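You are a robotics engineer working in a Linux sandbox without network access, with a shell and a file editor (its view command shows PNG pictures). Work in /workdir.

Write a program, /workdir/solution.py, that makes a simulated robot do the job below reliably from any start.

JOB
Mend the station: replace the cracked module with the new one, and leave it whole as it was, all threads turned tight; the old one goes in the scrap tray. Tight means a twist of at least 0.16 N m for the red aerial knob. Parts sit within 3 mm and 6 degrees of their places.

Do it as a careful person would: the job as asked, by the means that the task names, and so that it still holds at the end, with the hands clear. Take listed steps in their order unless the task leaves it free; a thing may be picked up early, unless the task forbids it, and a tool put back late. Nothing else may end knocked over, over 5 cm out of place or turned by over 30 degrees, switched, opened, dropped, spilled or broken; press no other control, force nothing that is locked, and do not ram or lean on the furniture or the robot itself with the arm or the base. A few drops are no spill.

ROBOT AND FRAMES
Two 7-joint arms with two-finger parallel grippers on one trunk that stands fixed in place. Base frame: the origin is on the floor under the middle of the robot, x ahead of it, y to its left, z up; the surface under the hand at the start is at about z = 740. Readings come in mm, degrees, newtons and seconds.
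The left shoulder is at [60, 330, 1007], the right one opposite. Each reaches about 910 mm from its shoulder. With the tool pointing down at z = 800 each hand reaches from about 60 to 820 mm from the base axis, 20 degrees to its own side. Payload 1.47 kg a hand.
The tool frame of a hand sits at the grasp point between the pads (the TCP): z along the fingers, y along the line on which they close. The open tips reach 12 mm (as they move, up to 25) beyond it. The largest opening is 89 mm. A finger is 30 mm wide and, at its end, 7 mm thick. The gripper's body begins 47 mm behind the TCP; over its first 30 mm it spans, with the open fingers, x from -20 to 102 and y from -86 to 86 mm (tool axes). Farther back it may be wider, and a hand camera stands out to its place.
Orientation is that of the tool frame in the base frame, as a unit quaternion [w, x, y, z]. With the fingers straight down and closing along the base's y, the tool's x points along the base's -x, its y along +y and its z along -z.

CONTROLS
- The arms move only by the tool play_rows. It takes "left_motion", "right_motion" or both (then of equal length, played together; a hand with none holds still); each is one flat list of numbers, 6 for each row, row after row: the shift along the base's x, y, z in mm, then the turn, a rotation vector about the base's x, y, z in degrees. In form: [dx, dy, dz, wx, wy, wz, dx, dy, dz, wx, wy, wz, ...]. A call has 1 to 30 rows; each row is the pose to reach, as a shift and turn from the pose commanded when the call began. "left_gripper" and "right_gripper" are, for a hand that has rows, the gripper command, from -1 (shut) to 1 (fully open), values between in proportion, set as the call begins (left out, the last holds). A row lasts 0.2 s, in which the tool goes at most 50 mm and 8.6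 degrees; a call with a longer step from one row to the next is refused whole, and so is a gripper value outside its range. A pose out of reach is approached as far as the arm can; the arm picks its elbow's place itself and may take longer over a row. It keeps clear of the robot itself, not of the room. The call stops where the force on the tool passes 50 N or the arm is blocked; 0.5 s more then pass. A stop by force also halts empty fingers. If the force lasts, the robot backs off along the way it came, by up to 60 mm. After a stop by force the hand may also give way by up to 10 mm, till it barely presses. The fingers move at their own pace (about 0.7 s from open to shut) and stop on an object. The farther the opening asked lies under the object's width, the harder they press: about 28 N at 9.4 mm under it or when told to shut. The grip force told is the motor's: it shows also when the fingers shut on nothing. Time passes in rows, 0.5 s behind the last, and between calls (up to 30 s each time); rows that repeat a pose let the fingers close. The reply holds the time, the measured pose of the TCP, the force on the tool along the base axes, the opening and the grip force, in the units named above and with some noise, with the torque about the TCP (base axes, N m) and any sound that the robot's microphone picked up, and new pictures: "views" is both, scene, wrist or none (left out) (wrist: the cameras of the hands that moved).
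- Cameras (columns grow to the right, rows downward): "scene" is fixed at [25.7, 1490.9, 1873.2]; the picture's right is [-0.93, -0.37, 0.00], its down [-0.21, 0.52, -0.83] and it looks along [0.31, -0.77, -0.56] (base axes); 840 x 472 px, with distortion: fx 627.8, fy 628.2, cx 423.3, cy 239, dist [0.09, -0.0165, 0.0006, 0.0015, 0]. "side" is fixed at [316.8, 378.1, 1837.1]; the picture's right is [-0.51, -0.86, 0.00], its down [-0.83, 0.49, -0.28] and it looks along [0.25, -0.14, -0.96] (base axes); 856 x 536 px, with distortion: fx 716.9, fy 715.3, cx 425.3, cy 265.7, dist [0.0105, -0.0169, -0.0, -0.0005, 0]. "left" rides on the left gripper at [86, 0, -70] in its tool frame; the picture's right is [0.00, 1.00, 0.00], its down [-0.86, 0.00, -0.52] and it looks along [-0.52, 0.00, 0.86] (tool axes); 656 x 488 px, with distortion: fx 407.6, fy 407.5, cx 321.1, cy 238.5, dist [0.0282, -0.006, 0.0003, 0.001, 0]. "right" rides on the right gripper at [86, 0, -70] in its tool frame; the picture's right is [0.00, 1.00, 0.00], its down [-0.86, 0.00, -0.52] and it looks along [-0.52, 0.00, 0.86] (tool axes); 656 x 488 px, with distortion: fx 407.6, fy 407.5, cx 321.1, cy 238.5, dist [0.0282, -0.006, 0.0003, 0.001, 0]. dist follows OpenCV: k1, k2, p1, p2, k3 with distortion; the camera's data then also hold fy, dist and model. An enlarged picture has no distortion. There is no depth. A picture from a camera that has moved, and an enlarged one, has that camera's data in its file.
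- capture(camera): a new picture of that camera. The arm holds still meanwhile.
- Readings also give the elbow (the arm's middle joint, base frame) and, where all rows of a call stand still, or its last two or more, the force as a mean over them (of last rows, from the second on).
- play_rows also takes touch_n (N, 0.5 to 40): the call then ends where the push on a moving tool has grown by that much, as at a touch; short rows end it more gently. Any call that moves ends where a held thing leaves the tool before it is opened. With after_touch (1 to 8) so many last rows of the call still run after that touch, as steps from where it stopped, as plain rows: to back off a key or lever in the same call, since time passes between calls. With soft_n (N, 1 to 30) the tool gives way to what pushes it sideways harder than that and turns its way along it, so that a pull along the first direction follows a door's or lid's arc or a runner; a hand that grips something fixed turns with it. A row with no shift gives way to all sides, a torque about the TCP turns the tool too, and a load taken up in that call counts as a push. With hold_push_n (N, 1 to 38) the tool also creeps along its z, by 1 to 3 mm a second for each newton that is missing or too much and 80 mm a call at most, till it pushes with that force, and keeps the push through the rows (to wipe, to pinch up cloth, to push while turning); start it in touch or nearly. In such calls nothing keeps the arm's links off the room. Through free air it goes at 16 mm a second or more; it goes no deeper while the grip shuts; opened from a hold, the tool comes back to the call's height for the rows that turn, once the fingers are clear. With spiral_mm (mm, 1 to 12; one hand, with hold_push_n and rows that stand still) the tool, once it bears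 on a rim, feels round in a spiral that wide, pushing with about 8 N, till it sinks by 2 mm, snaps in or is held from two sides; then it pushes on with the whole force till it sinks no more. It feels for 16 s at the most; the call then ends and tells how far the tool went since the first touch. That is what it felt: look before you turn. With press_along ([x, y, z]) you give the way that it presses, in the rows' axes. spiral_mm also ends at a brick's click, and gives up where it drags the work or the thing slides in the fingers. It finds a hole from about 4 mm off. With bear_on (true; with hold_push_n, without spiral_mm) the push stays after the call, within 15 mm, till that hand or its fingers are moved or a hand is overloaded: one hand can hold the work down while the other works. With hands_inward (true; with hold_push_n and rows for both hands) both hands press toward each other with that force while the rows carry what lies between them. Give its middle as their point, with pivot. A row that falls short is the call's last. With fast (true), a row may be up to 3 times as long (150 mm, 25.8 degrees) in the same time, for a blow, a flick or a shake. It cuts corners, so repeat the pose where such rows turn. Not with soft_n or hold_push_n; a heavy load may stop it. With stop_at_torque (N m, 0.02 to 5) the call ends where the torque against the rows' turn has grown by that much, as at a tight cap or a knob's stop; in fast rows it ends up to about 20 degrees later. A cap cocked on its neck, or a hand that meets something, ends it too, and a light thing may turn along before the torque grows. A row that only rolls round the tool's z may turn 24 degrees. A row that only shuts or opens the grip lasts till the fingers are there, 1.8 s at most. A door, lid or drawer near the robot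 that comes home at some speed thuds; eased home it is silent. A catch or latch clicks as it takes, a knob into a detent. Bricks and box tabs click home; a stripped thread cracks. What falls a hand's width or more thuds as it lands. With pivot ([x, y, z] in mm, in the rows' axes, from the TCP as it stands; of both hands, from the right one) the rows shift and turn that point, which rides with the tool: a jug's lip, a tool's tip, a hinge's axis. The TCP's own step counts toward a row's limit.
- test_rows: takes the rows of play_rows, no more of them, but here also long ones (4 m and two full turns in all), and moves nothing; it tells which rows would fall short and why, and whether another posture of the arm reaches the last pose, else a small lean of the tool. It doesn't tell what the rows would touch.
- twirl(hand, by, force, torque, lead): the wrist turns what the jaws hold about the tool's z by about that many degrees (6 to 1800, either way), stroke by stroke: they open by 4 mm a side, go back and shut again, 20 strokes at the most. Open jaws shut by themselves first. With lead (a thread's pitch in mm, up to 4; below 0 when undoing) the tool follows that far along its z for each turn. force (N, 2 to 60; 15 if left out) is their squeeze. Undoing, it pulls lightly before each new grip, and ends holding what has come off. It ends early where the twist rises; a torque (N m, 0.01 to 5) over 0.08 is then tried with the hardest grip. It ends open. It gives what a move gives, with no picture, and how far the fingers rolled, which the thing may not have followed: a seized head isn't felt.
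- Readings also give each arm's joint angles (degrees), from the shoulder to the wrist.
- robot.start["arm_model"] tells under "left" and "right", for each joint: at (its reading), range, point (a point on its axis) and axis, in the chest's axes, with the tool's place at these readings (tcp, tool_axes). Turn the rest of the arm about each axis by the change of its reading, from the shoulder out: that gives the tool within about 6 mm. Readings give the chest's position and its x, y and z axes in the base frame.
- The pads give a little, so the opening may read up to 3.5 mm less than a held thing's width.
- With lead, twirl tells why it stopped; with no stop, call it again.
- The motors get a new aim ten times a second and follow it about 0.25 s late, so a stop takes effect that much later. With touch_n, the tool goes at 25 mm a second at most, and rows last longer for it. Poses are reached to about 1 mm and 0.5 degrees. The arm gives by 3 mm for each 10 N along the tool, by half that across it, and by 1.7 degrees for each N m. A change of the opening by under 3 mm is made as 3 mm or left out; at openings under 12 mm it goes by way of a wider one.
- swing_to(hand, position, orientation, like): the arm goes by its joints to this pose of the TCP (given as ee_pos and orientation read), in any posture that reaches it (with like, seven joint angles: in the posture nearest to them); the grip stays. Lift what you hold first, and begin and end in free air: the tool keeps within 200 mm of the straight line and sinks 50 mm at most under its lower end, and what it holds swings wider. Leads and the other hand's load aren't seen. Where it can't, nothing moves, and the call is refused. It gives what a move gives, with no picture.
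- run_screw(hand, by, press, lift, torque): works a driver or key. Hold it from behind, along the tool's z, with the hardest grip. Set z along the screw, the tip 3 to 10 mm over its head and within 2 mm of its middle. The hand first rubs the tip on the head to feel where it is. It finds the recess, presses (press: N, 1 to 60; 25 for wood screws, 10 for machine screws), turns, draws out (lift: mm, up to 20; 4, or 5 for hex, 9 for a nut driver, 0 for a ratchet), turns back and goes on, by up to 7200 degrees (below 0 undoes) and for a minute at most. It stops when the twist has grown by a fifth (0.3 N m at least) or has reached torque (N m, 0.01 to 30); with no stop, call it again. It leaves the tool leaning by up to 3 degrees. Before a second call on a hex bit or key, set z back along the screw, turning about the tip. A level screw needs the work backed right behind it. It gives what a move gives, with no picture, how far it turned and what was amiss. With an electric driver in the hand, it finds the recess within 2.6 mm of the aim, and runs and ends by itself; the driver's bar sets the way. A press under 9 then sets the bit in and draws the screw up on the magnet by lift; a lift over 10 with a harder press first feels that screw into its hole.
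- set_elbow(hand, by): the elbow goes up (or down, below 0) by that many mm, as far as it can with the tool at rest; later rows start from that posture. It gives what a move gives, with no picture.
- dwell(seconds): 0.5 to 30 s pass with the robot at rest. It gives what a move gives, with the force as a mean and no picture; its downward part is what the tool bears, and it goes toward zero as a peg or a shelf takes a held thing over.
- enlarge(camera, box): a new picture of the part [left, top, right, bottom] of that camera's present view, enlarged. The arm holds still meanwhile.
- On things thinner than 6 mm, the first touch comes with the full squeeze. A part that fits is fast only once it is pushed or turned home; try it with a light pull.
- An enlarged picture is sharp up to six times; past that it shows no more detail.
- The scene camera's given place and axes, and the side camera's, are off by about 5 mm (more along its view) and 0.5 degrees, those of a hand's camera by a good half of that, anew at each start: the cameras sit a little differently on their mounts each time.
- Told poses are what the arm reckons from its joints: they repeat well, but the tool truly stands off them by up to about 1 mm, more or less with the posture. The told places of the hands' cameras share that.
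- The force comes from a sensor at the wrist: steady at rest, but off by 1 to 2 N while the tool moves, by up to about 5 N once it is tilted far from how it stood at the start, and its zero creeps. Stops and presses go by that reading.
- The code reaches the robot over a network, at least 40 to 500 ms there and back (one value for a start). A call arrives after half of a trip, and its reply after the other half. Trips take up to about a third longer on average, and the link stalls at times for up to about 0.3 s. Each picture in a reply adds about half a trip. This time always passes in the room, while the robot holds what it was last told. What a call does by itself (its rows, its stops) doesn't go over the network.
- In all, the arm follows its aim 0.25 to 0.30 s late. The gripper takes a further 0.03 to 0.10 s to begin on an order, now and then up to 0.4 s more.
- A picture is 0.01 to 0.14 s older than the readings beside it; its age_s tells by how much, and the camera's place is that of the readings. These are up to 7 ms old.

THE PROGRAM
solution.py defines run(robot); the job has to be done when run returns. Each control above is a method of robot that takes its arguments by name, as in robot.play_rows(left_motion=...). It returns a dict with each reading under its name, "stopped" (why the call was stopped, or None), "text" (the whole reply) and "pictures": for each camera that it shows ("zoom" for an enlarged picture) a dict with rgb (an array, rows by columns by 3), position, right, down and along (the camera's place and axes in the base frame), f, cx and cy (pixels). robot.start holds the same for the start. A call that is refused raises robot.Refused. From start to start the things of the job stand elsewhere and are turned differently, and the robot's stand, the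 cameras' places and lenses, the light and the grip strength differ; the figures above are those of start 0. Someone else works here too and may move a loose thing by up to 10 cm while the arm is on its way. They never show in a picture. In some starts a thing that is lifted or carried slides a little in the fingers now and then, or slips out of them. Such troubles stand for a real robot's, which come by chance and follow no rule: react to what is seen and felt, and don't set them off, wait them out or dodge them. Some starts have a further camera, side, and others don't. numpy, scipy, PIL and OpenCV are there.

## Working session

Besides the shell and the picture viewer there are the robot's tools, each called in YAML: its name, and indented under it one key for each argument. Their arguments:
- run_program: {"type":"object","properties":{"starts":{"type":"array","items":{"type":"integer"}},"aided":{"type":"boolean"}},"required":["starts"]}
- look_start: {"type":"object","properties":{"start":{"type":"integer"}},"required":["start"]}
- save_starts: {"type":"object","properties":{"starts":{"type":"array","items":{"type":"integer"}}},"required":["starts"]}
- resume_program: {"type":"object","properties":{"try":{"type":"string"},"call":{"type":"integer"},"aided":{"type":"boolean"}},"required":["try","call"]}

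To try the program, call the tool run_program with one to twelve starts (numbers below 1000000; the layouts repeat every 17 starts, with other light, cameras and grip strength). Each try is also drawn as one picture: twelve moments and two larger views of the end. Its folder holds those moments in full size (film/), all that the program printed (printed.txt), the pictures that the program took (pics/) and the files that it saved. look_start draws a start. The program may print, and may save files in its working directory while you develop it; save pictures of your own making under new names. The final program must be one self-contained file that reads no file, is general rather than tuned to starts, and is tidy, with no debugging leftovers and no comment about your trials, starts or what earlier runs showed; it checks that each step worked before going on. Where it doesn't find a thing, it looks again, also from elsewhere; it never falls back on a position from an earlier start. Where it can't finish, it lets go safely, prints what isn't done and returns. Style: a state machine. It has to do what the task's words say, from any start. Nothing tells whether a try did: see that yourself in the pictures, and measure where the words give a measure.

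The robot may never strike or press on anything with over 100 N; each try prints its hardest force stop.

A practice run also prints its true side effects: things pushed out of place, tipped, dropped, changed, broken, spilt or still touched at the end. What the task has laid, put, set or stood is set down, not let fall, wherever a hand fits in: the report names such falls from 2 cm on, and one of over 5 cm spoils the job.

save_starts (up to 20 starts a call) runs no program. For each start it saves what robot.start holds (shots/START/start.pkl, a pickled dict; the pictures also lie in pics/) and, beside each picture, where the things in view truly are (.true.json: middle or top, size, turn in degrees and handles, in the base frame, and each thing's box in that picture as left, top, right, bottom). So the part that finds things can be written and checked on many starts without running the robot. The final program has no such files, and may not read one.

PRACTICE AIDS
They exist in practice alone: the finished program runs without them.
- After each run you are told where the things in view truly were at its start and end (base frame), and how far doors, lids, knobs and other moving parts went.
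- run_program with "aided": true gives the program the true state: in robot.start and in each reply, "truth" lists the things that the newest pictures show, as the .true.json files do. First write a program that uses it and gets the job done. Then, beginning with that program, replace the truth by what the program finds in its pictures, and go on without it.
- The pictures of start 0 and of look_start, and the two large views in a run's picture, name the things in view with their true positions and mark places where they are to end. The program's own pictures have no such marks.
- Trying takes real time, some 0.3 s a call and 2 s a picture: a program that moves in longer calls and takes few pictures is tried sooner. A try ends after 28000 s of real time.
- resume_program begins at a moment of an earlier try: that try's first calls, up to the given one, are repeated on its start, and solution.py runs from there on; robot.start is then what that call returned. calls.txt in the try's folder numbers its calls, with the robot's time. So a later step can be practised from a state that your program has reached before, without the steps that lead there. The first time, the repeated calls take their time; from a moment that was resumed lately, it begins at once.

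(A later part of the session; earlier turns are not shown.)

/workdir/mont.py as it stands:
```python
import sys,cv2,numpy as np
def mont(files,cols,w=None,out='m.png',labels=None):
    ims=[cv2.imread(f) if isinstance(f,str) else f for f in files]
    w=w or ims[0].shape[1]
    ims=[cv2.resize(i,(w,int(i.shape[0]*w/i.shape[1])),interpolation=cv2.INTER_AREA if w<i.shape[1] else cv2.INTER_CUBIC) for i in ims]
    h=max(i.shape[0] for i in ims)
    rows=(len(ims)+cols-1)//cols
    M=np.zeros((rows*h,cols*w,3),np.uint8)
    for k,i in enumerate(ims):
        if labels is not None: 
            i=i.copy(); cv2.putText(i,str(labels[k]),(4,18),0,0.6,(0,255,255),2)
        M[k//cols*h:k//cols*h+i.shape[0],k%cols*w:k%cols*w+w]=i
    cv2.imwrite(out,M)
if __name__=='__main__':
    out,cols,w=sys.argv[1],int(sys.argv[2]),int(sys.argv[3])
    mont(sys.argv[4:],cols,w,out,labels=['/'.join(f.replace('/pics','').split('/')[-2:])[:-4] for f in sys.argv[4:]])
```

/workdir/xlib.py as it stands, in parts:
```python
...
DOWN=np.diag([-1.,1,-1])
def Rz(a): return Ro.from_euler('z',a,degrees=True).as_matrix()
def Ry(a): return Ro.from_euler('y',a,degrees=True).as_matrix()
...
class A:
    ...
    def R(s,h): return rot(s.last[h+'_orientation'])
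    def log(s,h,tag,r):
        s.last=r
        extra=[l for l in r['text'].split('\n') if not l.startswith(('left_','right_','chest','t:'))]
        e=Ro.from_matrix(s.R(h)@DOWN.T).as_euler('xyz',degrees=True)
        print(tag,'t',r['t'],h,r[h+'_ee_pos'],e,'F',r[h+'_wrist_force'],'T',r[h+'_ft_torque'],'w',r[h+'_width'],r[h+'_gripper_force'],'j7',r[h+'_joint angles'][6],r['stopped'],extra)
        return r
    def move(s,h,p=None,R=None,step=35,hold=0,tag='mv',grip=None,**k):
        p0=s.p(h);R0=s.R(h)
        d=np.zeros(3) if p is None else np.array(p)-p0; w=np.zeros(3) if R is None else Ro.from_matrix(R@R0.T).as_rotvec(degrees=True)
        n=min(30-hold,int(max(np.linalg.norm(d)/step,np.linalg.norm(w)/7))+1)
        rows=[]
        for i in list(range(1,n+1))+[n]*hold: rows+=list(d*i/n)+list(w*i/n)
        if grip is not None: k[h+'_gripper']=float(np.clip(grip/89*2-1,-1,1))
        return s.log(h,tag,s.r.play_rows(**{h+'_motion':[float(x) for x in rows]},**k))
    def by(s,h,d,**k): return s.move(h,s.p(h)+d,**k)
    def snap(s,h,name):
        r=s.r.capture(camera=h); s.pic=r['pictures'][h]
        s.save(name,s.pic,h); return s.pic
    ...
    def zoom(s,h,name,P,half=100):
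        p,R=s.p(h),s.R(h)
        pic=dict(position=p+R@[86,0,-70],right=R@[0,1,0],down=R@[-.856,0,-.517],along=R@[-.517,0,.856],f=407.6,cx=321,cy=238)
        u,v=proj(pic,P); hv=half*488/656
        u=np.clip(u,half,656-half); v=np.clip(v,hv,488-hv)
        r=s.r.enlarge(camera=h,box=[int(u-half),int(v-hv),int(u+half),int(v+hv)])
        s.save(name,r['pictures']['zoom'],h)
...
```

run_program:
  starts: [0]
  aided: true

```text
start 0: the program ran to its end; ended at 70 s after 43 calls; force stops 0; side effects: none; picture: runs/003_start0/film.png
truly, at the start (base frame, mm): station stand middle [615.0, 272.0, 840.0], turned -93.0 degrees; engine module middle [615.0, 272.0, 795.0], turned -93.0 degrees; new module middle [461.0, 126.0, 768.0], turned -102.0 degrees; habitat ring middle [615.0, 272.0, 860.0], turned -93.0 degrees; crew module middle [615.0, 272.0, 889.0], turned -93.0 degrees; solar array middle [615.0, 272.0, 912.0], turned -93.0 degrees; red aerial knob middle [615.0, 272.0, 938.0], turned -93.0 degrees; cracked module middle [615.0, 272.0, 826.0], turned -93.0 degrees; scrap tray top [569.0, -28.0, 752.0], turned -89.0 degrees
truly, at the end (base frame, mm): station stand middle [615.0, 272.0, 840.0], turned -93.0 degrees; engine module middle [615.0, 272.0, 795.0], turned -93.0 degrees; new module middle [461.0, 126.0, 768.0], turned -102.0 degrees; habitat ring middle [615.0, 272.0, 860.0], turned -93.0 degrees; crew module middle [615.0, 272.0, 889.0], turned -93.0 degrees; solar array middle [615.0, 272.0, 912.0], turned -93.0 degrees; red aerial knob middle [615.0, 272.0, 938.0], turned -93.0 degrees; cracked module middle [615.0, 272.0, 826.0], turned -93.0 degrees; scrap tray top [569.0, -28.0, 752.0], turned -89.0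 degrees; station board middle [602.0, 262.0, 744.0], turned -89.0 degrees; station leaflet middle [885.0, 329.0, 873.0], turned -89.0 degrees; scrap tray middle [569.0, -28.0, 761.0], turned -89.0 degrees
0.34 -0.  ] F [-0.7, -0.1, -0.1] T [0.01, -0.06, 0.0] w 14.7 0.0 j7 170.6 None ["left joints allow a turn about the tool's z of: [360.0, -10.0]"]
mv t 53.9 left [520.3, 449.9, 784.6] [-0.23  0.23 -0.  ] F [0.0, 0.0, -0.1] T [-0.01, 0.0, 0.01] w 0.0 22.8 j7 170.8 None ["left joints allow a turn about the tool's z of: [360.0, -10.0]"]
touch0 t 56.4 left [520.7, 450.4, 772.5] [-0.23  0.34 -0.  ] F [-0.3, 0.1, 0.3] T [-0.01, -0.01, 0.01] w 0.0 22.7 j7 171.2 stopped in row 8 (left hand): the force on the tool changed by as much as was asked; the commanded pose now lies on the row's line, as far along as the tool got ["left joints allow a turn about the tool's z of: [360.0, -50.0]", "stopped in row 8 (left hand): the force on the tool changed by as much as was asked; the commanded pose now lies on the row's line, as far along as the tool got"]
dwell t 57.6 left [520.8, 450.4, 772.5] [-0.23  0.23 -0.  ] F [-0.1, 0.1, -0.1] T [0.0, -0.01, 0.0] w 0.0 22.9 j7 171.2 None []
mv t 58.7 left [520.2, 450.2, 792.2] [-0.23  0.23 -0.12] F [-0.3, 0.1, -0.1] T [-0.02, -0.04, 0.0] w 0.0 22.9 j7 170.2 None ["left joints allow a turn about the tool's z of: [360.0, -10.0]"]
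mv t 61.0 left [520.5, 449.7, 1019.8] [ 0.34 -0.    0.11] F [0.1, 0.0, -0.2] T [0.01, 0.01, 0.0] w 49.7 0.1 j7 165.7 None ["left joints allow a turn about the tool's z of: [340.0, -10.0]"]
mv t 63.2 left [614.9, 272.2, 1021.1] [-0.11 -0.11 -0.23] F [0.0, 0.8, -0.2] T [-0.09, 0.0, 0.01] w 49.7 0.1 j7 175.3 None ["left joints allow a turn about the tool's z of: [360.0, 0.0]"]
mv t 65.7 left [614.7, 272.5, 947.6] [-0.23  0.23  0.23] F [0.0, -0.1, 0.3] T [0.0, -0.01, 0.01] w 49.7 0.1 j7 174.0 None ["left joints allow a turn about the tool's z of: [360.0, -20.0]"]
mv t 66.8 left [615.2, 271.6, 949.4] [ 0.34 -0.23 -0.34] F [0.0, 0.2, 0.1] T [-0.02, -0.01, 0.02] w 49.7 0.1 j7 174.1 None ["left joints allow a turn about the tool's z of: [360.0, -20.0]"]
mv t 67.8 left [615.0, 271.9, 949.1] [-0.23  0.12  0.23] F [-0.2, 0.1, -0.1] T [-0.02, -0.03, -0.01] w 49.7 0.0 j7 174.0 None ["left joints allow a turn about the tool's z of: [360.0, -20.0]"]
mv t 68.8 left [615.0, 272.4, 949.3] [-0.23  0.12  0.23] F [-0.3, 0.2, 0.0] T [-0.03, -0.05, -0.01] w 49.7 0.0 j7 174.0 None ["left joints allow a turn about the tool's z of: [360.0, -20.0]"]
mv t 69.9 left [615.0, 272.1, 949.3] [ 0.46 -0.23 -0.34] F [-0.3, 0.1, 0.1] T [-0.03, -0.04, 0.0] w 49.7 0.0 j7 174.1 None ["left joints allow a turn about the tool's z of: [360.0, -20.0]"]
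```

```bash
cd /workdir; R=runs/003_start0; ls $R; grep -E "^(dwell|touch)" $R/printed.txt | cut -c1-140; python3 mont.py v/a.png 2 800 $R/h1.png $R/h1a.png $R/h1b.png $R/k0.png; tail -3 $R/calls.txt
```

```text
calls.txt
film
film.png
h1.pkl
h1.png
h1a.pkl
h1a.png
h1b.pkl
h1b.png
k0.pkl
k0.png
pics
printed.txt
solution.py
touch88 t 16.4 left [520.6, 450.2, 760.3] [-0.11  0.11  0.11] F [0.0, 0.0, 0.2] T [0.01, 0.0, 0.0] w 88.9 0.0 j7 175.9 stopped in row 14 (le
dwell t 17.8 left [520.7, 450.2, 760.4] [-0.11  0.11 -0.  ] F [-0.1, 0.0, 0.2] T [-0.01, -0.02, 0.0] w 88.9 0.0 j7 175.9 None []
touch60 t 23.5 left [520.0, 450.2, 768.9] [0.   0.11 0.  ] F [0.0, 0.0, 0.7] T [-0.01, 0.0, 0.0] w 59.8 0.2 j7 173.0 stopped in row 10 (left
dwell t 24.8 left [520.0, 450.2, 768.9] [0.   0.11 0.  ] F [-0.2, 0.0, 0.6] T [-0.01, -0.01, 0.01] w 59.8 0.1 j7 173.0 None []
touch46 t 30.2 left [520.7, 450.5, 771.7] [ 0.57 -0.11 -0.  ] F [-0.1, 0.1, 0.4] T [-0.02, -0.02, 0.01] w 45.8 0.0 j7 173.4 stopped in row 1
dwell t 31.5 left [520.7, 450.4, 771.7] [ 0.57 -0.23  0.11] F [0.1, 0.1, 0.2] T [-0.02, -0.02, 0.0] w 45.8 0.0 j7 173.4 None []
touch36 t 36.8 left [520.2, 450.0, 772.4] [-0.11  0.11 -0.  ] F [-0.3, 0.1, 0.3] T [-0.03, 0.01, 0.0] w 36.0 0.0 j7 172.3 stopped in row 9 (
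dwell t 38.1 left [520.4, 450.0, 772.4] [-0.11  0.11 -0.  ] F [-0.1, -0.1, 0.1] T [0.02, 0.01, 0.01] w 36.0 0.0 j7 172.2 None []
touch28 t 43.4 left [520.8, 450.1, 773.0] [-0.11  0.11 -0.  ] F [-0.4, 0.1, 0.3] T [-0.03, -0.02, 0.01] w 28.0 0.1 j7 171.9 stopped in row 9
dwell t 44.7 left [519.8, 449.6, 772.8] [-0.11  0.11 -0.  ] F [-0.1, 0.0, 0.3] T [0.0, 0.0, 0.01] w 28.0 0.1 j7 171.9 None []
touch15 t 49.9 left [520.0, 450.1, 773.3] [ 0.11 -0.34 -0.  ] F [-0.6, 0.1, 0.5] T [-0.02, -0.04, 0.0] w 14.7 0.0 j7 171.7 stopped in row 8 
dwell t 51.2 left [520.1, 450.1, 773.3] [ 0.11 -0.34 -0.  ] F [-0.3, -0.1, 0.2] T [0.01, -0.01, 0.0] w 14.7 0.0 j7 171.7 None []
touch0 t 56.4 left [520.7, 450.4, 772.5] [-0.23  0.34 -0.  ] F [-0.3, 0.1, 0.3] T [-0.01, -0.01, 0.01] w 0.0 22.7 j7 171.2 stopped in row 8 
dwell t 57.6 left [520.8, 450.4, 772.5] [-0.23  0.23 -0.  ] F [-0.1, 0.1, -0.1] T [0.0, -0.01, 0.0] w 0.0 22.9 j7 171.2 None []
41 68.8 s play_rows
42 69.9 s play_rows
43 70.2 s capture
```

View /workdir/v/a.png

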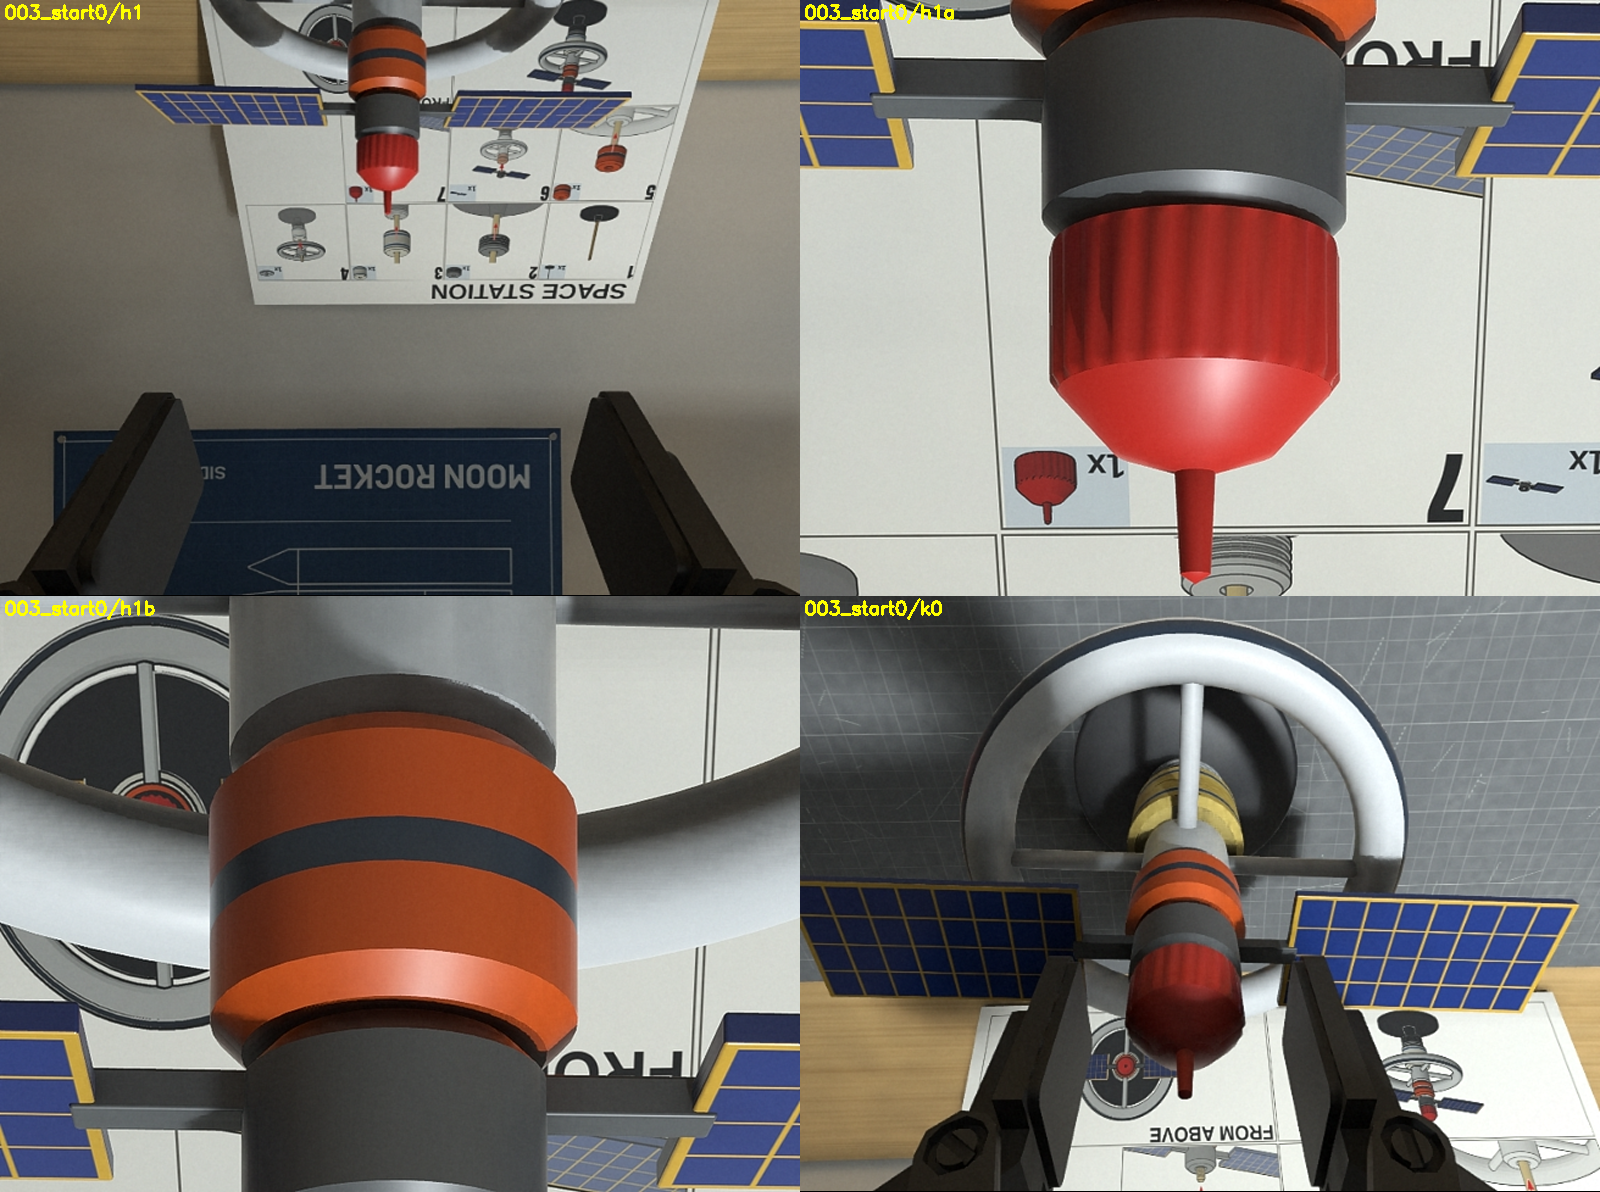

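```bash
cd /workdir; cat xlib.py - > solution.py <<'E'
def run(robot):
    a=A(robot); h='left'
    a.move(h,[615,272,949],Rz(30)@DOWN,grip=38,hold=2)
    a.move(h,grip=20,hold=3,tag='grip')
    a.snap(h,'k1')
    for i in range(10):
        a.move(h,None,Rz(10)@a.R(h),hold=2,tag='turn')
    a.snap(h,'k2')
    for i in range(3):
        r=a.log(h,'twirl',robot.twirl(hand=h,by=-720,lead=-1.25,force=25))
        a.snap(h,'k3%d'%i)
        if r['left_width']<29: break
E
```

```text
(no output)
```

resume_program:
  try: "003_start0"
  call: 43
  aided: true

```text
start 0: the program ran to its end; ended at 290 s after 20 calls; force stops 0; side effects: none; picture: runs/004_start0/film.png
truly, at the start (base frame, mm): station stand middle [615.0, 272.0, 840.0], turned -93.0 degrees; engine module middle [615.0, 272.0, 795.0], turned -93.0 degrees; new module middle [461.0, 126.0, 768.0], turned -102.0 degrees; habitat ring middle [615.0, 272.0, 860.0], turned -93.0 degrees; crew module middle [615.0, 272.0, 889.0], turned -93.0 degrees; solar array middle [615.0, 272.0, 912.0], turned -93.0 degrees; red aerial knob middle [615.0, 272.0, 938.0], turned -93.0 degrees; cracked module middle [615.0, 272.0, 826.0], turned -93.0 degrees; scrap tray top [569.0, -28.0, 752.0], turned -89.0 degrees
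truly, at the end (base frame, mm): station stand middle [615.0, 272.0, 840.0], turned -93.0 degrees; engine module middle [615.0, 272.0, 795.0], turned -93.0 degrees; new module middle [461.0, 126.0, 768.0], turned -102.0 degrees; habitat ring middle [615.0, 272.0, 859.0], turned -93.0 degrees; crew module middle [615.0, 272.0, 889.0], turned -93.0 degrees; solar array middle [615.0, 272.0, 912.0], turned -92.0 degrees; red aerial knob middle [615.0, 272.0, 946.0], turned -115.0 degrees; cracked module middle [615.0, 272.0, 826.0], turned -93.0 degrees; scrap tray top [569.0, -28.0, 752.0], turned -89.0 degrees; station board middle [602.0, 262.0, 744.0], turned -89.0 degrees; station leaflet middle [885.0, 329.0, 873.0], turned -89.0 degrees; scrap tray middle [569.0, -28.0, 761.0], turned -89.0 degrees
 left [615.5, 271.8, 949.2] [ 0.2  -0.16 22.48] F [0.6, -2.2, 0.2] T [-0.06, -0.07, -0.02] w 28.0 20.4 j7 175.5 None ['left hand out of reach, approached as far as the arm can: row 1 (row 1: the arm would meet the other arm; short by 0.0 mm and 5.0 degrees)', "left joints allow a turn about the tool's z of: [360.0, 0.0]"]
turn t 80.8 left [615.5, 271.8, 949.2] [ 0.2  -0.16 22.48] F [0.8, -2.3, 0.3] T [-0.06, -0.05, 0.0] w 28.0 20.3 j7 175.5 None ['left hand out of reach, approached as far as the arm can: row 1 (row 1: the arm would meet the other arm; short by 0.0 mm and 5.0 degrees)', "left joints allow a turn about the tool's z of: [360.0, 0.0]"]
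turn t 81.8 left [615.5, 271.9, 949.2] [ 0.2  -0.16 22.48] F [0.6, -2.2, 0.1] T [-0.06, -0.06, -0.01] w 28.0 20.9 j7 175.5 None ['left hand out of reach, approached as far as the arm can: row 1 (row 1: the arm would meet the other arm; short by 0.0 mm and 5.0 degrees)', "left joints allow a turn about the tool's z of: [360.0, 0.0]"]
turn t 82.9 left [615.5, 271.9, 949.2] [ 0.2  -0.16 22.48] F [0.9, -2.0, 0.2] T [-0.07, -0.02, -0.01] w 28.0 20.6 j7 175.5 None ['left hand out of reach, approached as far as the arm can: row 1 (row 1: the arm would meet the other arm; short by 0.0 mm and 5.0 degrees)', "left joints allow a turn about the tool's z of: [360.0, 0.0]"]
turn t 83.9 left [615.5, 271.9, 949.2] [ 0.2  -0.16 22.48] F [0.8, -2.2, 0.3] T [-0.05, -0.03, -0.01] w 28.0 20.5 j7 175.5 None ['left hand out of reach, approached as far as the arm can: row 1 (row 1: the arm would meet the other arm; short by 0.0 mm and 5.0 degrees)', "left joints allow a turn about the tool's z of: [360.0, 0.0]"]
turn t 85.0 left [615.5, 271.9, 949.2] [ 0.2  -0.16 22.48] F [0.6, -2.1, 0.3] T [-0.07, -0.06, -0.01] w 28.0 20.8 j7 175.5 None ['left hand out of reach, approached as far as the arm can: row 1 (row 1: the arm would meet the other arm; short by 0.0 mm and 5.0 degrees)', "left joints allow a turn about the tool's z of: [360.0, 0.0]"]
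twirl t 153.8 left [615.0, 271.7, 951.4] [-0.46 -0.22  1.15] F [0.2, -0.2, -0.2] T [0.02, 0.03, 0.01] w 42.0 0.0 j7 173.0 None ['fingers rolled: -701.0', 'strokes: 6']
twirl t 215.6 left [614.7, 271.2, 954.4] [ 0.45  0.13 -4.36] F [0.3, 0.2, 0.0] T [-0.05, 0.06, 0.0] w 42.0 0.0 j7 175.2 None ['fingers rolled: -720.0', 'strokes: 5']
twirl t 289.8 left [615.3, 271.5, 957.2] [ -0.45  -0.13 175.64] F [0.1, 0.1, 0.3] T [-0.05, 0.02, -0.01] w 41.6 0.0 j7 2.0 None ['fingers rolled: -720.0', 'strokes: 6']
```

```bash
cd /workdir; R=runs/004_start0; tail -8 $R/calls.txt; head -3 $R/printed.txt | cut -c1-200; cat xlib.py - > solution.py <<'E'
def run(robot):
    a=A(robot); h='left'
    for i in range(3):
        r=a.log(h,'twirl',robot.twirl(hand=h,by=-720,lead=-1.25,force=25))
        if r['left_width']<29: break
    a.snap(h,'k4')
    a.by(h,[0,0,30],step=3,touch_n=8)
    a.snap(h,'k5')
    a.move(h,[615,272,1020],Rz(-90)@DOWN)
    a.move(h,[615,272,1020],Rz(0)@DOWN)
    a.snap(h,'k6')
    a.move(h,[560,480,1020],Rz(0)@DOWN)
    a.move(h,[560,480,790],Rz(0)@DOWN)
    a.move(h,[560,480,760],step=2,touch_n=3,tag='touch')
    a.move(h,grip=50,hold=3)
    a.snap(h,'k7')
    a.by(h,[0,0,250])
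    a.move(h,[520,272,1050],Ry(-30)@DOWN,grip=88)
    a.move(h,[520,272,1000],Ry(-50)@DOWN)
    a.zoom(h,'r1',[615,272,925],55)
    a.move(h,[520,272,1050],Ry(-30)@DOWN)
    a.move(h,[615,272,1000],DOWN)
    a.move(h,[615,272,950],DOWN)
    a.zoom(h,'r2',[615,272,925],80)
E
```

```text
56 85.0 s play_rows
57 85.3 s capture
58 153.8 s twirl
59 154.1 s capture
60 215.6 s twirl
61 215.9 s capture
62 289.8 s twirl
63 290.1 s capture
mv t 72.2 left [615.3, 272.0, 949.2] [ 0.31 -0.18 22.48] F [-0.2, 0.1, -0.2] T [-0.01, -0.03, 0.01] w 37.4 0.0 j7 175.5 None ['left hand out of reach, approached as far as the arm can: row 5 (row 5: t
grip t 74.0 left [615.5, 271.8, 949.2] [ 0.18 -0.27 22.48] F [0.7, -1.8, 0.0] T [-0.05, -0.05, -0.01] w 28.0 20.2 j7 175.5 None ["left joints allow a turn about the tool's z of: [360.0, 0.0]"]
turn t 75.6 left [615.5, 271.8, 949.2] [ 0.18 -0.27 22.48] F [0.9, -2.0, 0.2] T [-0.09, -0.03, -0.01] w 28.0 20.4 j7 175.5 None ['left hand out of reach, approached as far as the arm can: row 1 (row 1
```

resume_program:
  try: "004_start0"
  call: 63
  aided: true

```text
start 0: the program ran to its end; ended at 331 s after 20 calls; force stops 0; side effects: none; picture: runs/005_start0/film.png
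truly, at the start (base frame, mm): station stand middle [615.0, 272.0, 840.0], turned -93.0 degrees; engine module middle [615.0, 272.0, 795.0], turned -93.0 degrees; new module middle [461.0, 126.0, 768.0], turned -102.0 degrees; habitat ring middle [615.0, 272.0, 860.0], turned -93.0 degrees; crew module middle [615.0, 272.0, 889.0], turned -93.0 degrees; solar array middle [615.0, 272.0, 912.0], turned -93.0 degrees; red aerial knob middle [615.0, 272.0, 938.0], turned -93.0 degrees; cracked module middle [615.0, 272.0, 826.0], turned -93.0 degrees; scrap tray top [569.0, -28.0, 752.0], turned -89.0 degrees
truly, at the end (base frame, mm): station stand middle [615.0, 272.0, 840.0], turned -93.0 degrees; engine module middle [615.0, 272.0, 795.0], turned -93.0 degrees; new module middle [461.0, 126.0, 768.0], turned -102.0 degrees; habitat ring middle [615.0, 272.0, 859.0], turned -93.0 degrees; crew module middle [615.0, 272.0, 889.0], turned -93.0 degrees; solar array middle [615.0, 272.0, 912.0], turned -92.0 degrees; red aerial knob middle [561.0, 481.0, 764.0], turned 75.0 degrees; cracked module middle [615.0, 272.0, 826.0], turned -93.0 degrees; scrap tray top [569.0, -28.0, 752.0], turned -89.0 degrees; station board middle [602.0, 262.0, 744.0], turned -89.0 degrees; station leaflet middle [885.0, 329.0, 873.0], turned -89.0 degrees; scrap tray middle [569.0, -28.0, 761.0], turned -89.0 degrees
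"left joints allow a turn about the tool's z of: [270.0, -80.0]"]
mv t 309.6 left [615.8, 271.1, 1020.1] [ 0.   -0.23 -0.46] F [0.3, -0.1, 0.6] T [0.01, 0.04, 0.0] w 27.6 27.9 j7 174.9 None ["left joints allow a turn about the tool's z of: [360.0, 0.0]"]
mv t 312.3 left [559.2, 479.8, 1019.9] [-0.11 -0.23  0.  ] F [0.2, -0.1, 0.2] T [-0.01, 0.04, -0.01] w 27.6 28.0 j7 155.2 None ["left joints allow a turn about the tool's z of: [330.0, -50.0]"]
mv t 314.6 left [560.4, 481.1, 789.9] [-0.11  0.    0.23] F [0.3, 0.8, 0.5] T [-0.13, 0.05, -0.01] w 26.9 28.0 j7 141.8 None ["left joints allow a turn about the tool's z of: [360.0, -50.0]"]
touch t 317.2 left [560.5, 480.3, 775.9] [-0.11  0.11  0.11] F [0.3, 0.5, 0.5] T [-0.1, 0.03, 0.0] w 26.9 27.8 j7 140.9 stopped in row 9 (left hand): the force on the tool changed by as much as was asked; the commanded pose now lies on the row's line, as far along as the tool got ["left joints allow a turn about the tool's z of: [360.0, -50.0]", "stopped in row 9 (left hand): the force on the tool changed by as much as was asked; the commanded pose now lies on the row's line, as far along as the tool got"]
mv t 319.0 left [560.5, 480.3, 775.8] [-0.11  0.11  0.11] F [0.1, 0.4, 0.4] T [-0.07, 0.03, -0.01] w 50.4 0.1 j7 140.9 None ["left joints allow a turn about the tool's z of: [360.0, -50.0]"]
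mv t 321.9 left [559.7, 481.0, 1026.2] [-0.11  0.    0.23] F [0.3, 0.3, 0.5] T [-0.05, 0.06, -0.02] w 50.4 0.0 j7 154.9 None ["left joints allow a turn about the tool's z of: [330.0, -50.0]"]
mv t 324.3 left [520.1, 272.2, 1049.1] [  0.06 -29.66   0.22] F [0.1, -0.9, 0.1] T [0.13, 0.04, 0.07] w 88.5 0.1 j7 175.4 None ["left joints allow a turn about the tool's z of: [360.0, -30.0]"]
mv t 325.8 left [520.9, 270.7, 1000.8] [  0.47 -49.9   -0.47] F [0.0, -1.7, -0.1] T [0.14, -0.02, 0.18] w 88.5 0.1 j7 159.7 None ["left joints allow a turn about the tool's z of: [360.0, -50.0]"]
mv t 327.7 left [519.1, 272.7, 1050.4] [  0.07 -30.27  -0.26] F [0.1, -0.9, 0.4] T [0.1, 0.04, 0.06] w 88.5 0.1 j7 167.3 None ["left joints allow a turn about the tool's z of: [360.0, -30.0]"]
mv t 329.6 left [615.3, 271.6, 1000.5] [-0.11  0.12  0.46] F [0.4, 0.4, 0.8] T [-0.06, 0.06, -0.01] w 88.5 0.0 j7 168.5 None ["left joints allow a turn about the tool's z of: [360.0, -20.0]"]
mv t 330.8 left [615.3, 271.8, 949.2] [-0.23 -0.   -0.11] F [0.2, 0.1, 0.3] T [-0.03, 0.04, 0.0] w 88.5 0.1 j7 166.3 None ["left joints allow a turn about the tool's z of: [360.0, -20.0]"]
```

```bash
cd /workdir; R=runs/005_start0; head -4 $R/printed.txt | cut -c1-400; tail -2 $R/calls.txt; python3 mont.py v/a.png 3 600 $R/k4.png $R/k5.png $R/k6.png $R/k7.png $R/r1.png $R/r2.png
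```

```text
twirl t 299.1 left [614.6, 271.5, 962.3] [  0.31   0.18 -24.24] F [0.1, 0.2, 0.1] T [-0.05, 0.03, -0.01] w 27.6 28.1 j7 157.8 it has come off its thread and is still held ['fingers rolled: -160.0', 'strokes: 2', 'stopped: it has come off its thread and is still held']
mv t 302.6 left [614.3, 271.8, 992.5] [  0.31   0.18 -24.24] F [0.0, 0.3, 0.0] T [-0.07, 0.0, -0.01] w 27.6 27.7 j7 158.1 None ["left joints allow a turn about the tool's z of: [340.0, -20.0]"]
mv t 306.0 left [615.1, 272.2, 1019.7] [  0.     0.32 -89.6 ] F [0.0, 0.5, 0.1] T [-0.08, 0.01, 0.0] w 27.6 28.2 j7 94.3 None ["left joints allow a turn about the tool's z of: [270.0, -80.0]"]
mv t 309.6 left [615.8, 271.1, 1020.1] [ 0.   -0.23 -0.46] F [0.3, -0.1, 0.6] T [0.01, 0.04, 0.0] w 27.6 27.9 j7 174.9 None ["left joints allow a turn about the tool's z of: [360.0, 0.0]"]
82 330.8 s play_rows
83 331.1 s enlarge
```

View /workdir/v/a.png

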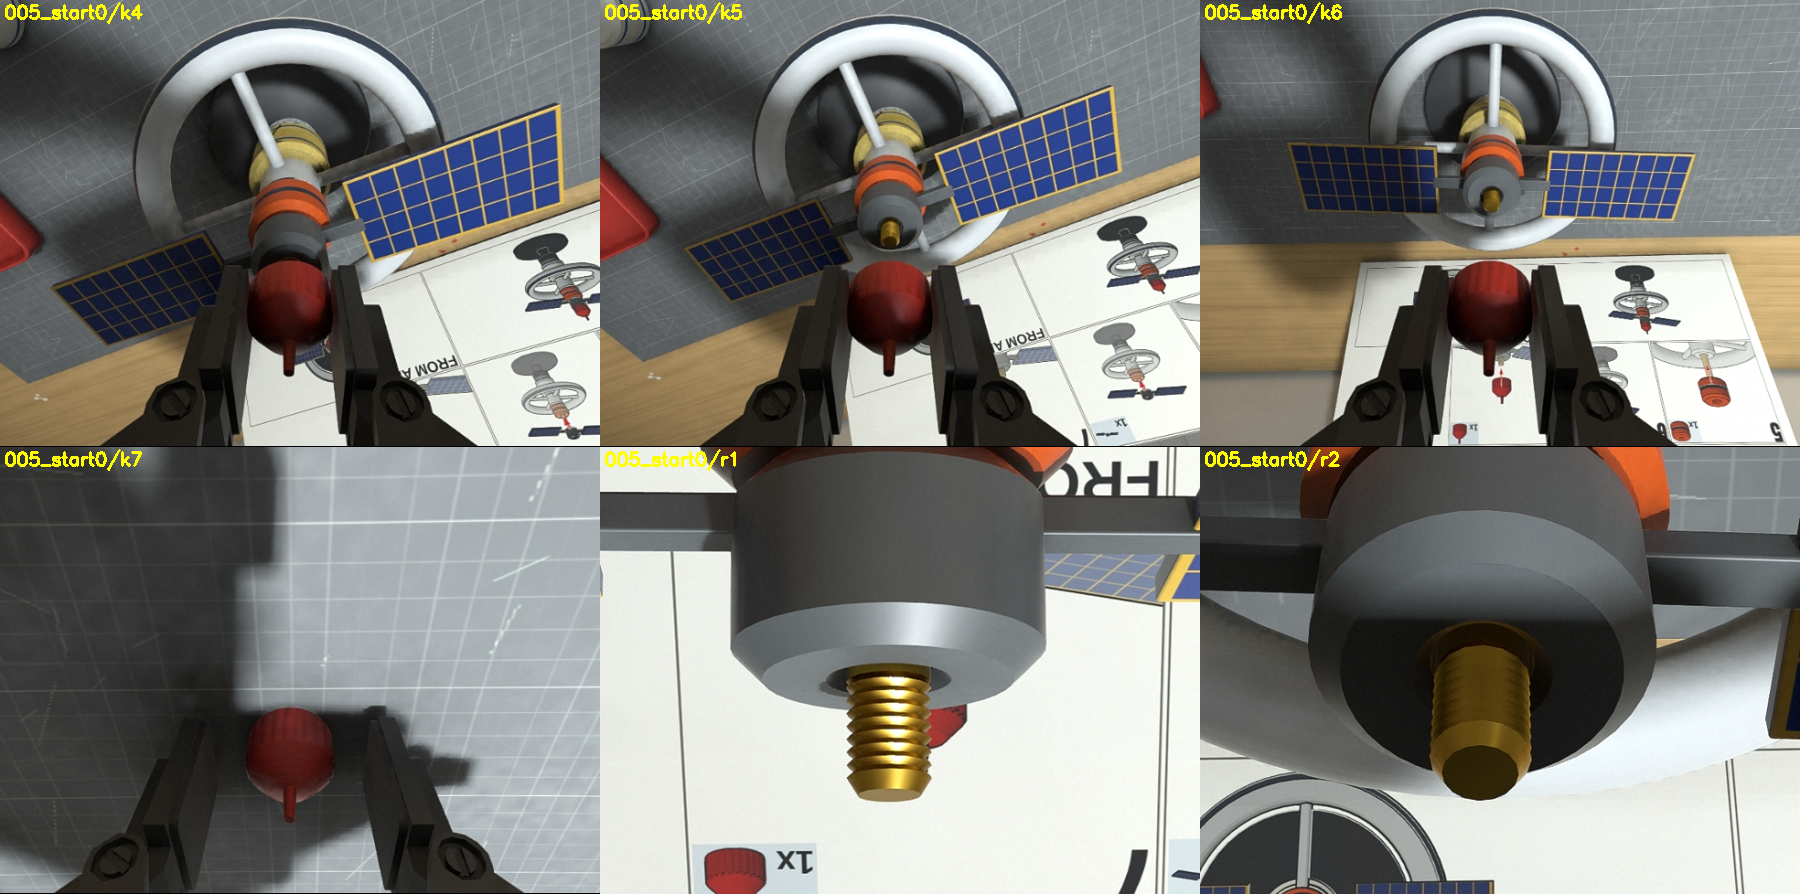

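```bash
cd /workdir; cat >> xlib.py <<'E'
def setdown(a,h,xy,R,z0,tag,open_to):
    p=a.p(h)
    a.move(h,[xy[0],xy[1],p[2]],R)
    a.move(h,[xy[0],xy[1],z0+8],R)
    a.move(h,[xy[0],xy[1],z0-10],step=2,touch_n=3,tag='touch_'+tag)
    a.move(h,grip=open_to,hold=3)
def weigh(a,h,tag): a.log(h,tag,a.r.dwell(seconds=1))
E
sed -i "s/extra=\[l for l in r\['text'\].split('\\\\n') if not l.startswith(('left_','right_','chest','t:'))\]/extra=[l[:90] for l in r['text'].split('\\\\n') if not l.startswith(('left_','right_','chest','t:','left joints','right joints','stopped'))]/; s/r\['stopped'\],extra/(r['stopped'] or '')[:70],extra/" xlib.py
cat xlib.py - > solution.py <<'E'
def run(robot):
    a=A(robot); h='left'; S=np.array([615,272,0.]); Z=np.array([0,0,1.])
    R=Rz(-92)@DOWN
    a.move(h,S+Z*960,R,grip=50)
    a.move(h,S+Z*929,R,step=8)
    weigh(a,h,'w0')
    a.move(h,grip=0,hold=3,tag='grip'); a.snap(h,'a0')
    a.move(h,S+Z*990,R,step=5,tag='lift'); weigh(a,h,'w1'); a.snap(h,'a1')
    setdown(a,h,[690,500],R,775,'array',50); a.by(h,[0,0,40]); a.snap(h,'a2'); a.by(h,[0,0,170])
    R=Rz(-48)@DOWN
    a.move(h,S+Z*985,R,grip=56); a.snap(h,'c0')
    a.move(h,S+Z*904,R,step=10); weigh(a,h,'w0')
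    a.move(h,grip=0,hold=3,tag='grip')
    a.move(h,S+Z*990,R,step=5,tag='lift'); weigh(a,h,'w1'); a.snap(h,'c1')
    setdown(a,h,[500,420],R,776,'crew',56); a.by(h,[0,0,40]); a.snap(h,'c2'); a.by(h,[0,0,170])
    a.move(h,S+Z*985,R,grip=44); a.snap(h,'r0')
    a.move(h,S+Z*900,R,step=10)
    a.move(h,S+Z*875,R,step=1.5,touch_n=3,tag='palm'); a.snap(h,'r1')
    a.move(h,S+Z*1000,R,step=10)
    a.move(h,[480,272,1010],Ry(-35)@DOWN,grip=88)
    a.move(h,[480,272,940],Ry(-59)@DOWN)
    a.snap(h,'r2'); a.zoom(h,'r3',[615,272,860],100)
    a.move(h,[480,272,1010],Ry(-35)@DOWN)
    a.move(h,S+Z*1000,R,grip=50)
E
```

```text
(no output)
```

resume_program:
  try: "005_start0"
  call: 83
  aided: true

```text
start 0: the program ran to its end; ended at 411 s after 42 calls; force stops 0; side effects: none; picture: runs/006_start0/film.png
truly, at the start (base frame, mm): station stand middle [615.0, 272.0, 840.0], turned -93.0 degrees; engine module middle [615.0, 272.0, 795.0], turned -93.0 degrees; new module middle [461.0, 126.0, 768.0], turned -102.0 degrees; habitat ring middle [615.0, 272.0, 860.0], turned -93.0 degrees; crew module middle [615.0, 272.0, 889.0], turned -93.0 degrees; solar array middle [615.0, 272.0, 912.0], turned -93.0 degrees; red aerial knob middle [615.0, 272.0, 938.0], turned -93.0 degrees; cracked module middle [615.0, 272.0, 826.0], turned -93.0 degrees; scrap tray top [569.0, -28.0, 752.0], turned -89.0 degrees
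truly, at the end (base frame, mm): station stand middle [615.0, 272.0, 840.0], turned -93.0 degrees; engine module middle [615.0, 272.0, 795.0], turned -93.0 degrees; new module middle [461.0, 126.0, 768.0], turned -102.0 degrees; habitat ring middle [615.0, 272.0, 859.0], turned -93.0 degrees; crew module middle [501.0, 421.0, 761.0], turned -93.0 degrees; solar array middle [690.0, 499.0, 758.0], turned -96.0 degrees; red aerial knob middle [561.0, 480.0, 764.0], turned 70.0 degrees; cracked module middle [615.0, 272.0, 826.0], turned -93.0 degrees; scrap tray top [569.0, -28.0, 752.0], turned -89.0 degrees; station board middle [602.0, 262.0, 744.0], turned -89.0 degrees; station leaflet middle [885.0, 329.0, 873.0], turned -89.0 degrees; scrap tray middle [569.0, -28.0, 761.0], turned -89.0 degrees
] [ -0.21  -0.09 -48.01] F [0.2, 0.5, 0.3] T [-0.09, 0.04, 0.0] w 56.0 0.0 j7 114.8  []
w0 t 367.5 left [615.2, 272.5, 904.5] [ -0.21  -0.09 -47.9 ] F [0.0, 0.7, 0.4] T [-0.11, 0.01, 0.0] w 56.0 0.0 j7 114.8  []
grip t 369.3 left [615.1, 272.4, 904.4] [ -0.21  -0.09 -47.9 ] F [0.0, 0.4, 0.4] T [-0.07, 0.02, 0.0] w 34.6 27.5 j7 114.8  []
lift t 373.8 left [614.6, 271.4, 989.9] [  0.01   0.26 -48.01] F [0.2, 0.7, 0.3] T [-0.11, 0.05, -0.01] w 34.6 27.9 j7 118.3  []
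w1 t 375.6 left [614.6, 271.4, 989.8] [ -0.04   0.36 -48.01] F [0.2, 0.8, 0.3] T [-0.11, 0.04, -0.01] w 34.6 27.8 j7 118.3  []
mv t 378.1 left [499.5, 419.5, 989.1] [  0.24  -0.27 -48.16] F [-0.1, 0.6, 0.4] T [-0.11, 0.02, 0.0] w 34.6 28.1 j7 105.9  []
mv t 380.3 left [501.0, 420.3, 783.7] [  0.15  -0.06 -48.16] F [0.2, 0.1, -0.2] T [-0.03, 0.04, -0.01] w 34.6 27.4 j7 94.6  []
touch_crew t 382.3 left [500.2, 420.8, 776.3] [  0.     0.   -48.16] F [0.3, 0.4, 0.3] T [-0.09, 0.05, -0.01] w 34.6 27.7 j7 93.4 stopped in row 6 (left hand): the force on the tool changed by as much []
mv t 384.1 left [500.2, 420.8, 776.3] [  0.     0.   -48.16] F [0.4, 0.5, 0.3] T [-0.09, 0.08, -0.01] w 56.0 0.0 j7 93.4  []
mv t 385.4 left [500.1, 421.4, 816.7] [  0.05  -0.1  -48.16] F [0.4, 0.8, 0.4] T [-0.12, 0.08, 0.0] w 56.0 0.0 j7 98.1  []
mv t 387.7 left [500.4, 420.5, 986.0] [  0.15  -0.06 -48.16] F [0.1, 0.5, 0.4] T [-0.07, 0.02, -0.01] w 56.0 0.2 j7 107.5  []
mv t 390.5 left [614.1, 272.8, 986.3] [  0.     0.   -48.01] F [0.0, 0.6, 0.2] T [-0.1, 0.02, 0.0] w 44.1 0.1 j7 119.9  []
mv t 394.4 left [615.9, 271.1, 899.5] [ -0.1   -0.05 -48.01] F [0.0, 0.2, 0.4] T [-0.04, 0.01, 0.0] w 44.1 0.0 j7 116.2  []
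palm t 397.6 left [615.7, 271.5, 886.3] [  0.     0.   -48.01] F [-0.1, 0.3, 0.8] T [-0.06, 0.04, 0.0] w 44.1 0.1 j7 115.4 stopped in row 12 (left hand): the force on the tool changed by as muc []
mv t 401.4 left [614.5, 272.0, 1000.0] [ -0.1   -0.05 -48.01] F [0.1, 0.1, 0.1] T [-0.02, 0.01, 0.0] w 44.1 0.1 j7 119.5  []
mv t 404.2 left [479.9, 272.0, 1009.9] [ -0.08 -34.8    0.27] F [0.6, -0.5, 0.1] T [0.06, 0.09, 0.03] w 87.5 0.1 j7 149.6  []
mv t 405.8 left [479.7, 272.8, 939.9] [ -0.31 -59.23   0.31] F [-0.6, -1.2, -0.2] T [0.08, -0.05, 0.15] w 87.5 0.1 j7 91.8  []
mv t 408.6 left [479.8, 271.8, 1010.1] [  0.04 -35.02  -0.13] F [0.1, -0.9, 0.0] T [0.12, 0.03, 0.07] w 87.5 0.0 j7 153.5  []
mv t 411.3 left [615.9, 271.9, 999.6] [  0.1    0.05 -48.16] F [0.5, 0.5, 0.6] T [-0.07, 0.09, -0.01] w 49.7 0.0 j7 153.9  []
```

```bash
cd /workdir; R=$(ls -d runs/*|tail -1); grep -vE "^mv" $R/printed.txt | cut -c1-200; tail -1 $R/calls.txt; python3 mont.py v/a.png 3 600 $R/a1.png $R/a2.png $R/c1.png $R/r0.png $R/r2.png $R/r3.png
```

```text
w0 t 339.2 left [615.2, 272.1, 928.3] [  0.08  -0.08 -91.94] F [0.0, 0.2, 0.6] T [-0.03, 0.0, -0.01] w 49.7 0.0 j7 80.7  []
grip t 341.3 left [615.2, 272.2, 928.4] [  0.08  -0.08 -91.94] F [0.3, 0.1, 0.5] T [-0.02, 0.04, -0.01] w 30.1 28.0 j7 80.7  []
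lift t 345.2 left [614.9, 271.4, 990.1] [  0.08  -0.08 -91.94] F [0.3, 0.3, 0.2] T [-0.07, 0.05, -0.01] w 30.1 28.3 j7 82.5  []
w1 t 347.0 left [614.9, 271.9, 989.9] [  0.08  -0.08 -91.94] F [0.3, 0.5, -0.1] T [-0.09, 0.05, -0.01] w 30.1 27.6 j7 82.5  []
touch_array t 354.3 left [689.9, 499.3, 774.2] [ -0.08   0.08 -92.11] F [0.2, 0.5, 0.7] T [-0.09, 0.03, -0.01] w 30.1 28.0 j7 52.0 stopped in row 8 (left hand): the force on the tool changed by as muc
w0 t 367.5 left [615.2, 272.5, 904.5] [ -0.21  -0.09 -47.9 ] F [0.0, 0.7, 0.4] T [-0.11, 0.01, 0.0] w 56.0 0.0 j7 114.8  []
grip t 369.3 left [615.1, 272.4, 904.4] [ -0.21  -0.09 -47.9 ] F [0.0, 0.4, 0.4] T [-0.07, 0.02, 0.0] w 34.6 27.5 j7 114.8  []
lift t 373.8 left [614.6, 271.4, 989.9] [  0.01   0.26 -48.01] F [0.2, 0.7, 0.3] T [-0.11, 0.05, -0.01] w 34.6 27.9 j7 118.3  []
w1 t 375.6 left [614.6, 271.4, 989.8] [ -0.04   0.36 -48.01] F [0.2, 0.8, 0.3] T [-0.11, 0.04, -0.01] w 34.6 27.8 j7 118.3  []
touch_crew t 382.3 left [500.2, 420.8, 776.3] [  0.     0.   -48.16] F [0.3, 0.4, 0.3] T [-0.09, 0.05, -0.01] w 34.6 27.7 j7 93.4 stopped in row 6 (left hand): the force on the tool changed by as much
palm t 397.6 left [615.7, 271.5, 886.3] [  0.     0.   -48.01] F [-0.1, 0.3, 0.8] T [-0.06, 0.04, 0.0] w 44.1 0.1 j7 115.4 stopped in row 12 (left hand): the force on the tool changed by as muc []
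125 411.3 s play_rows
```

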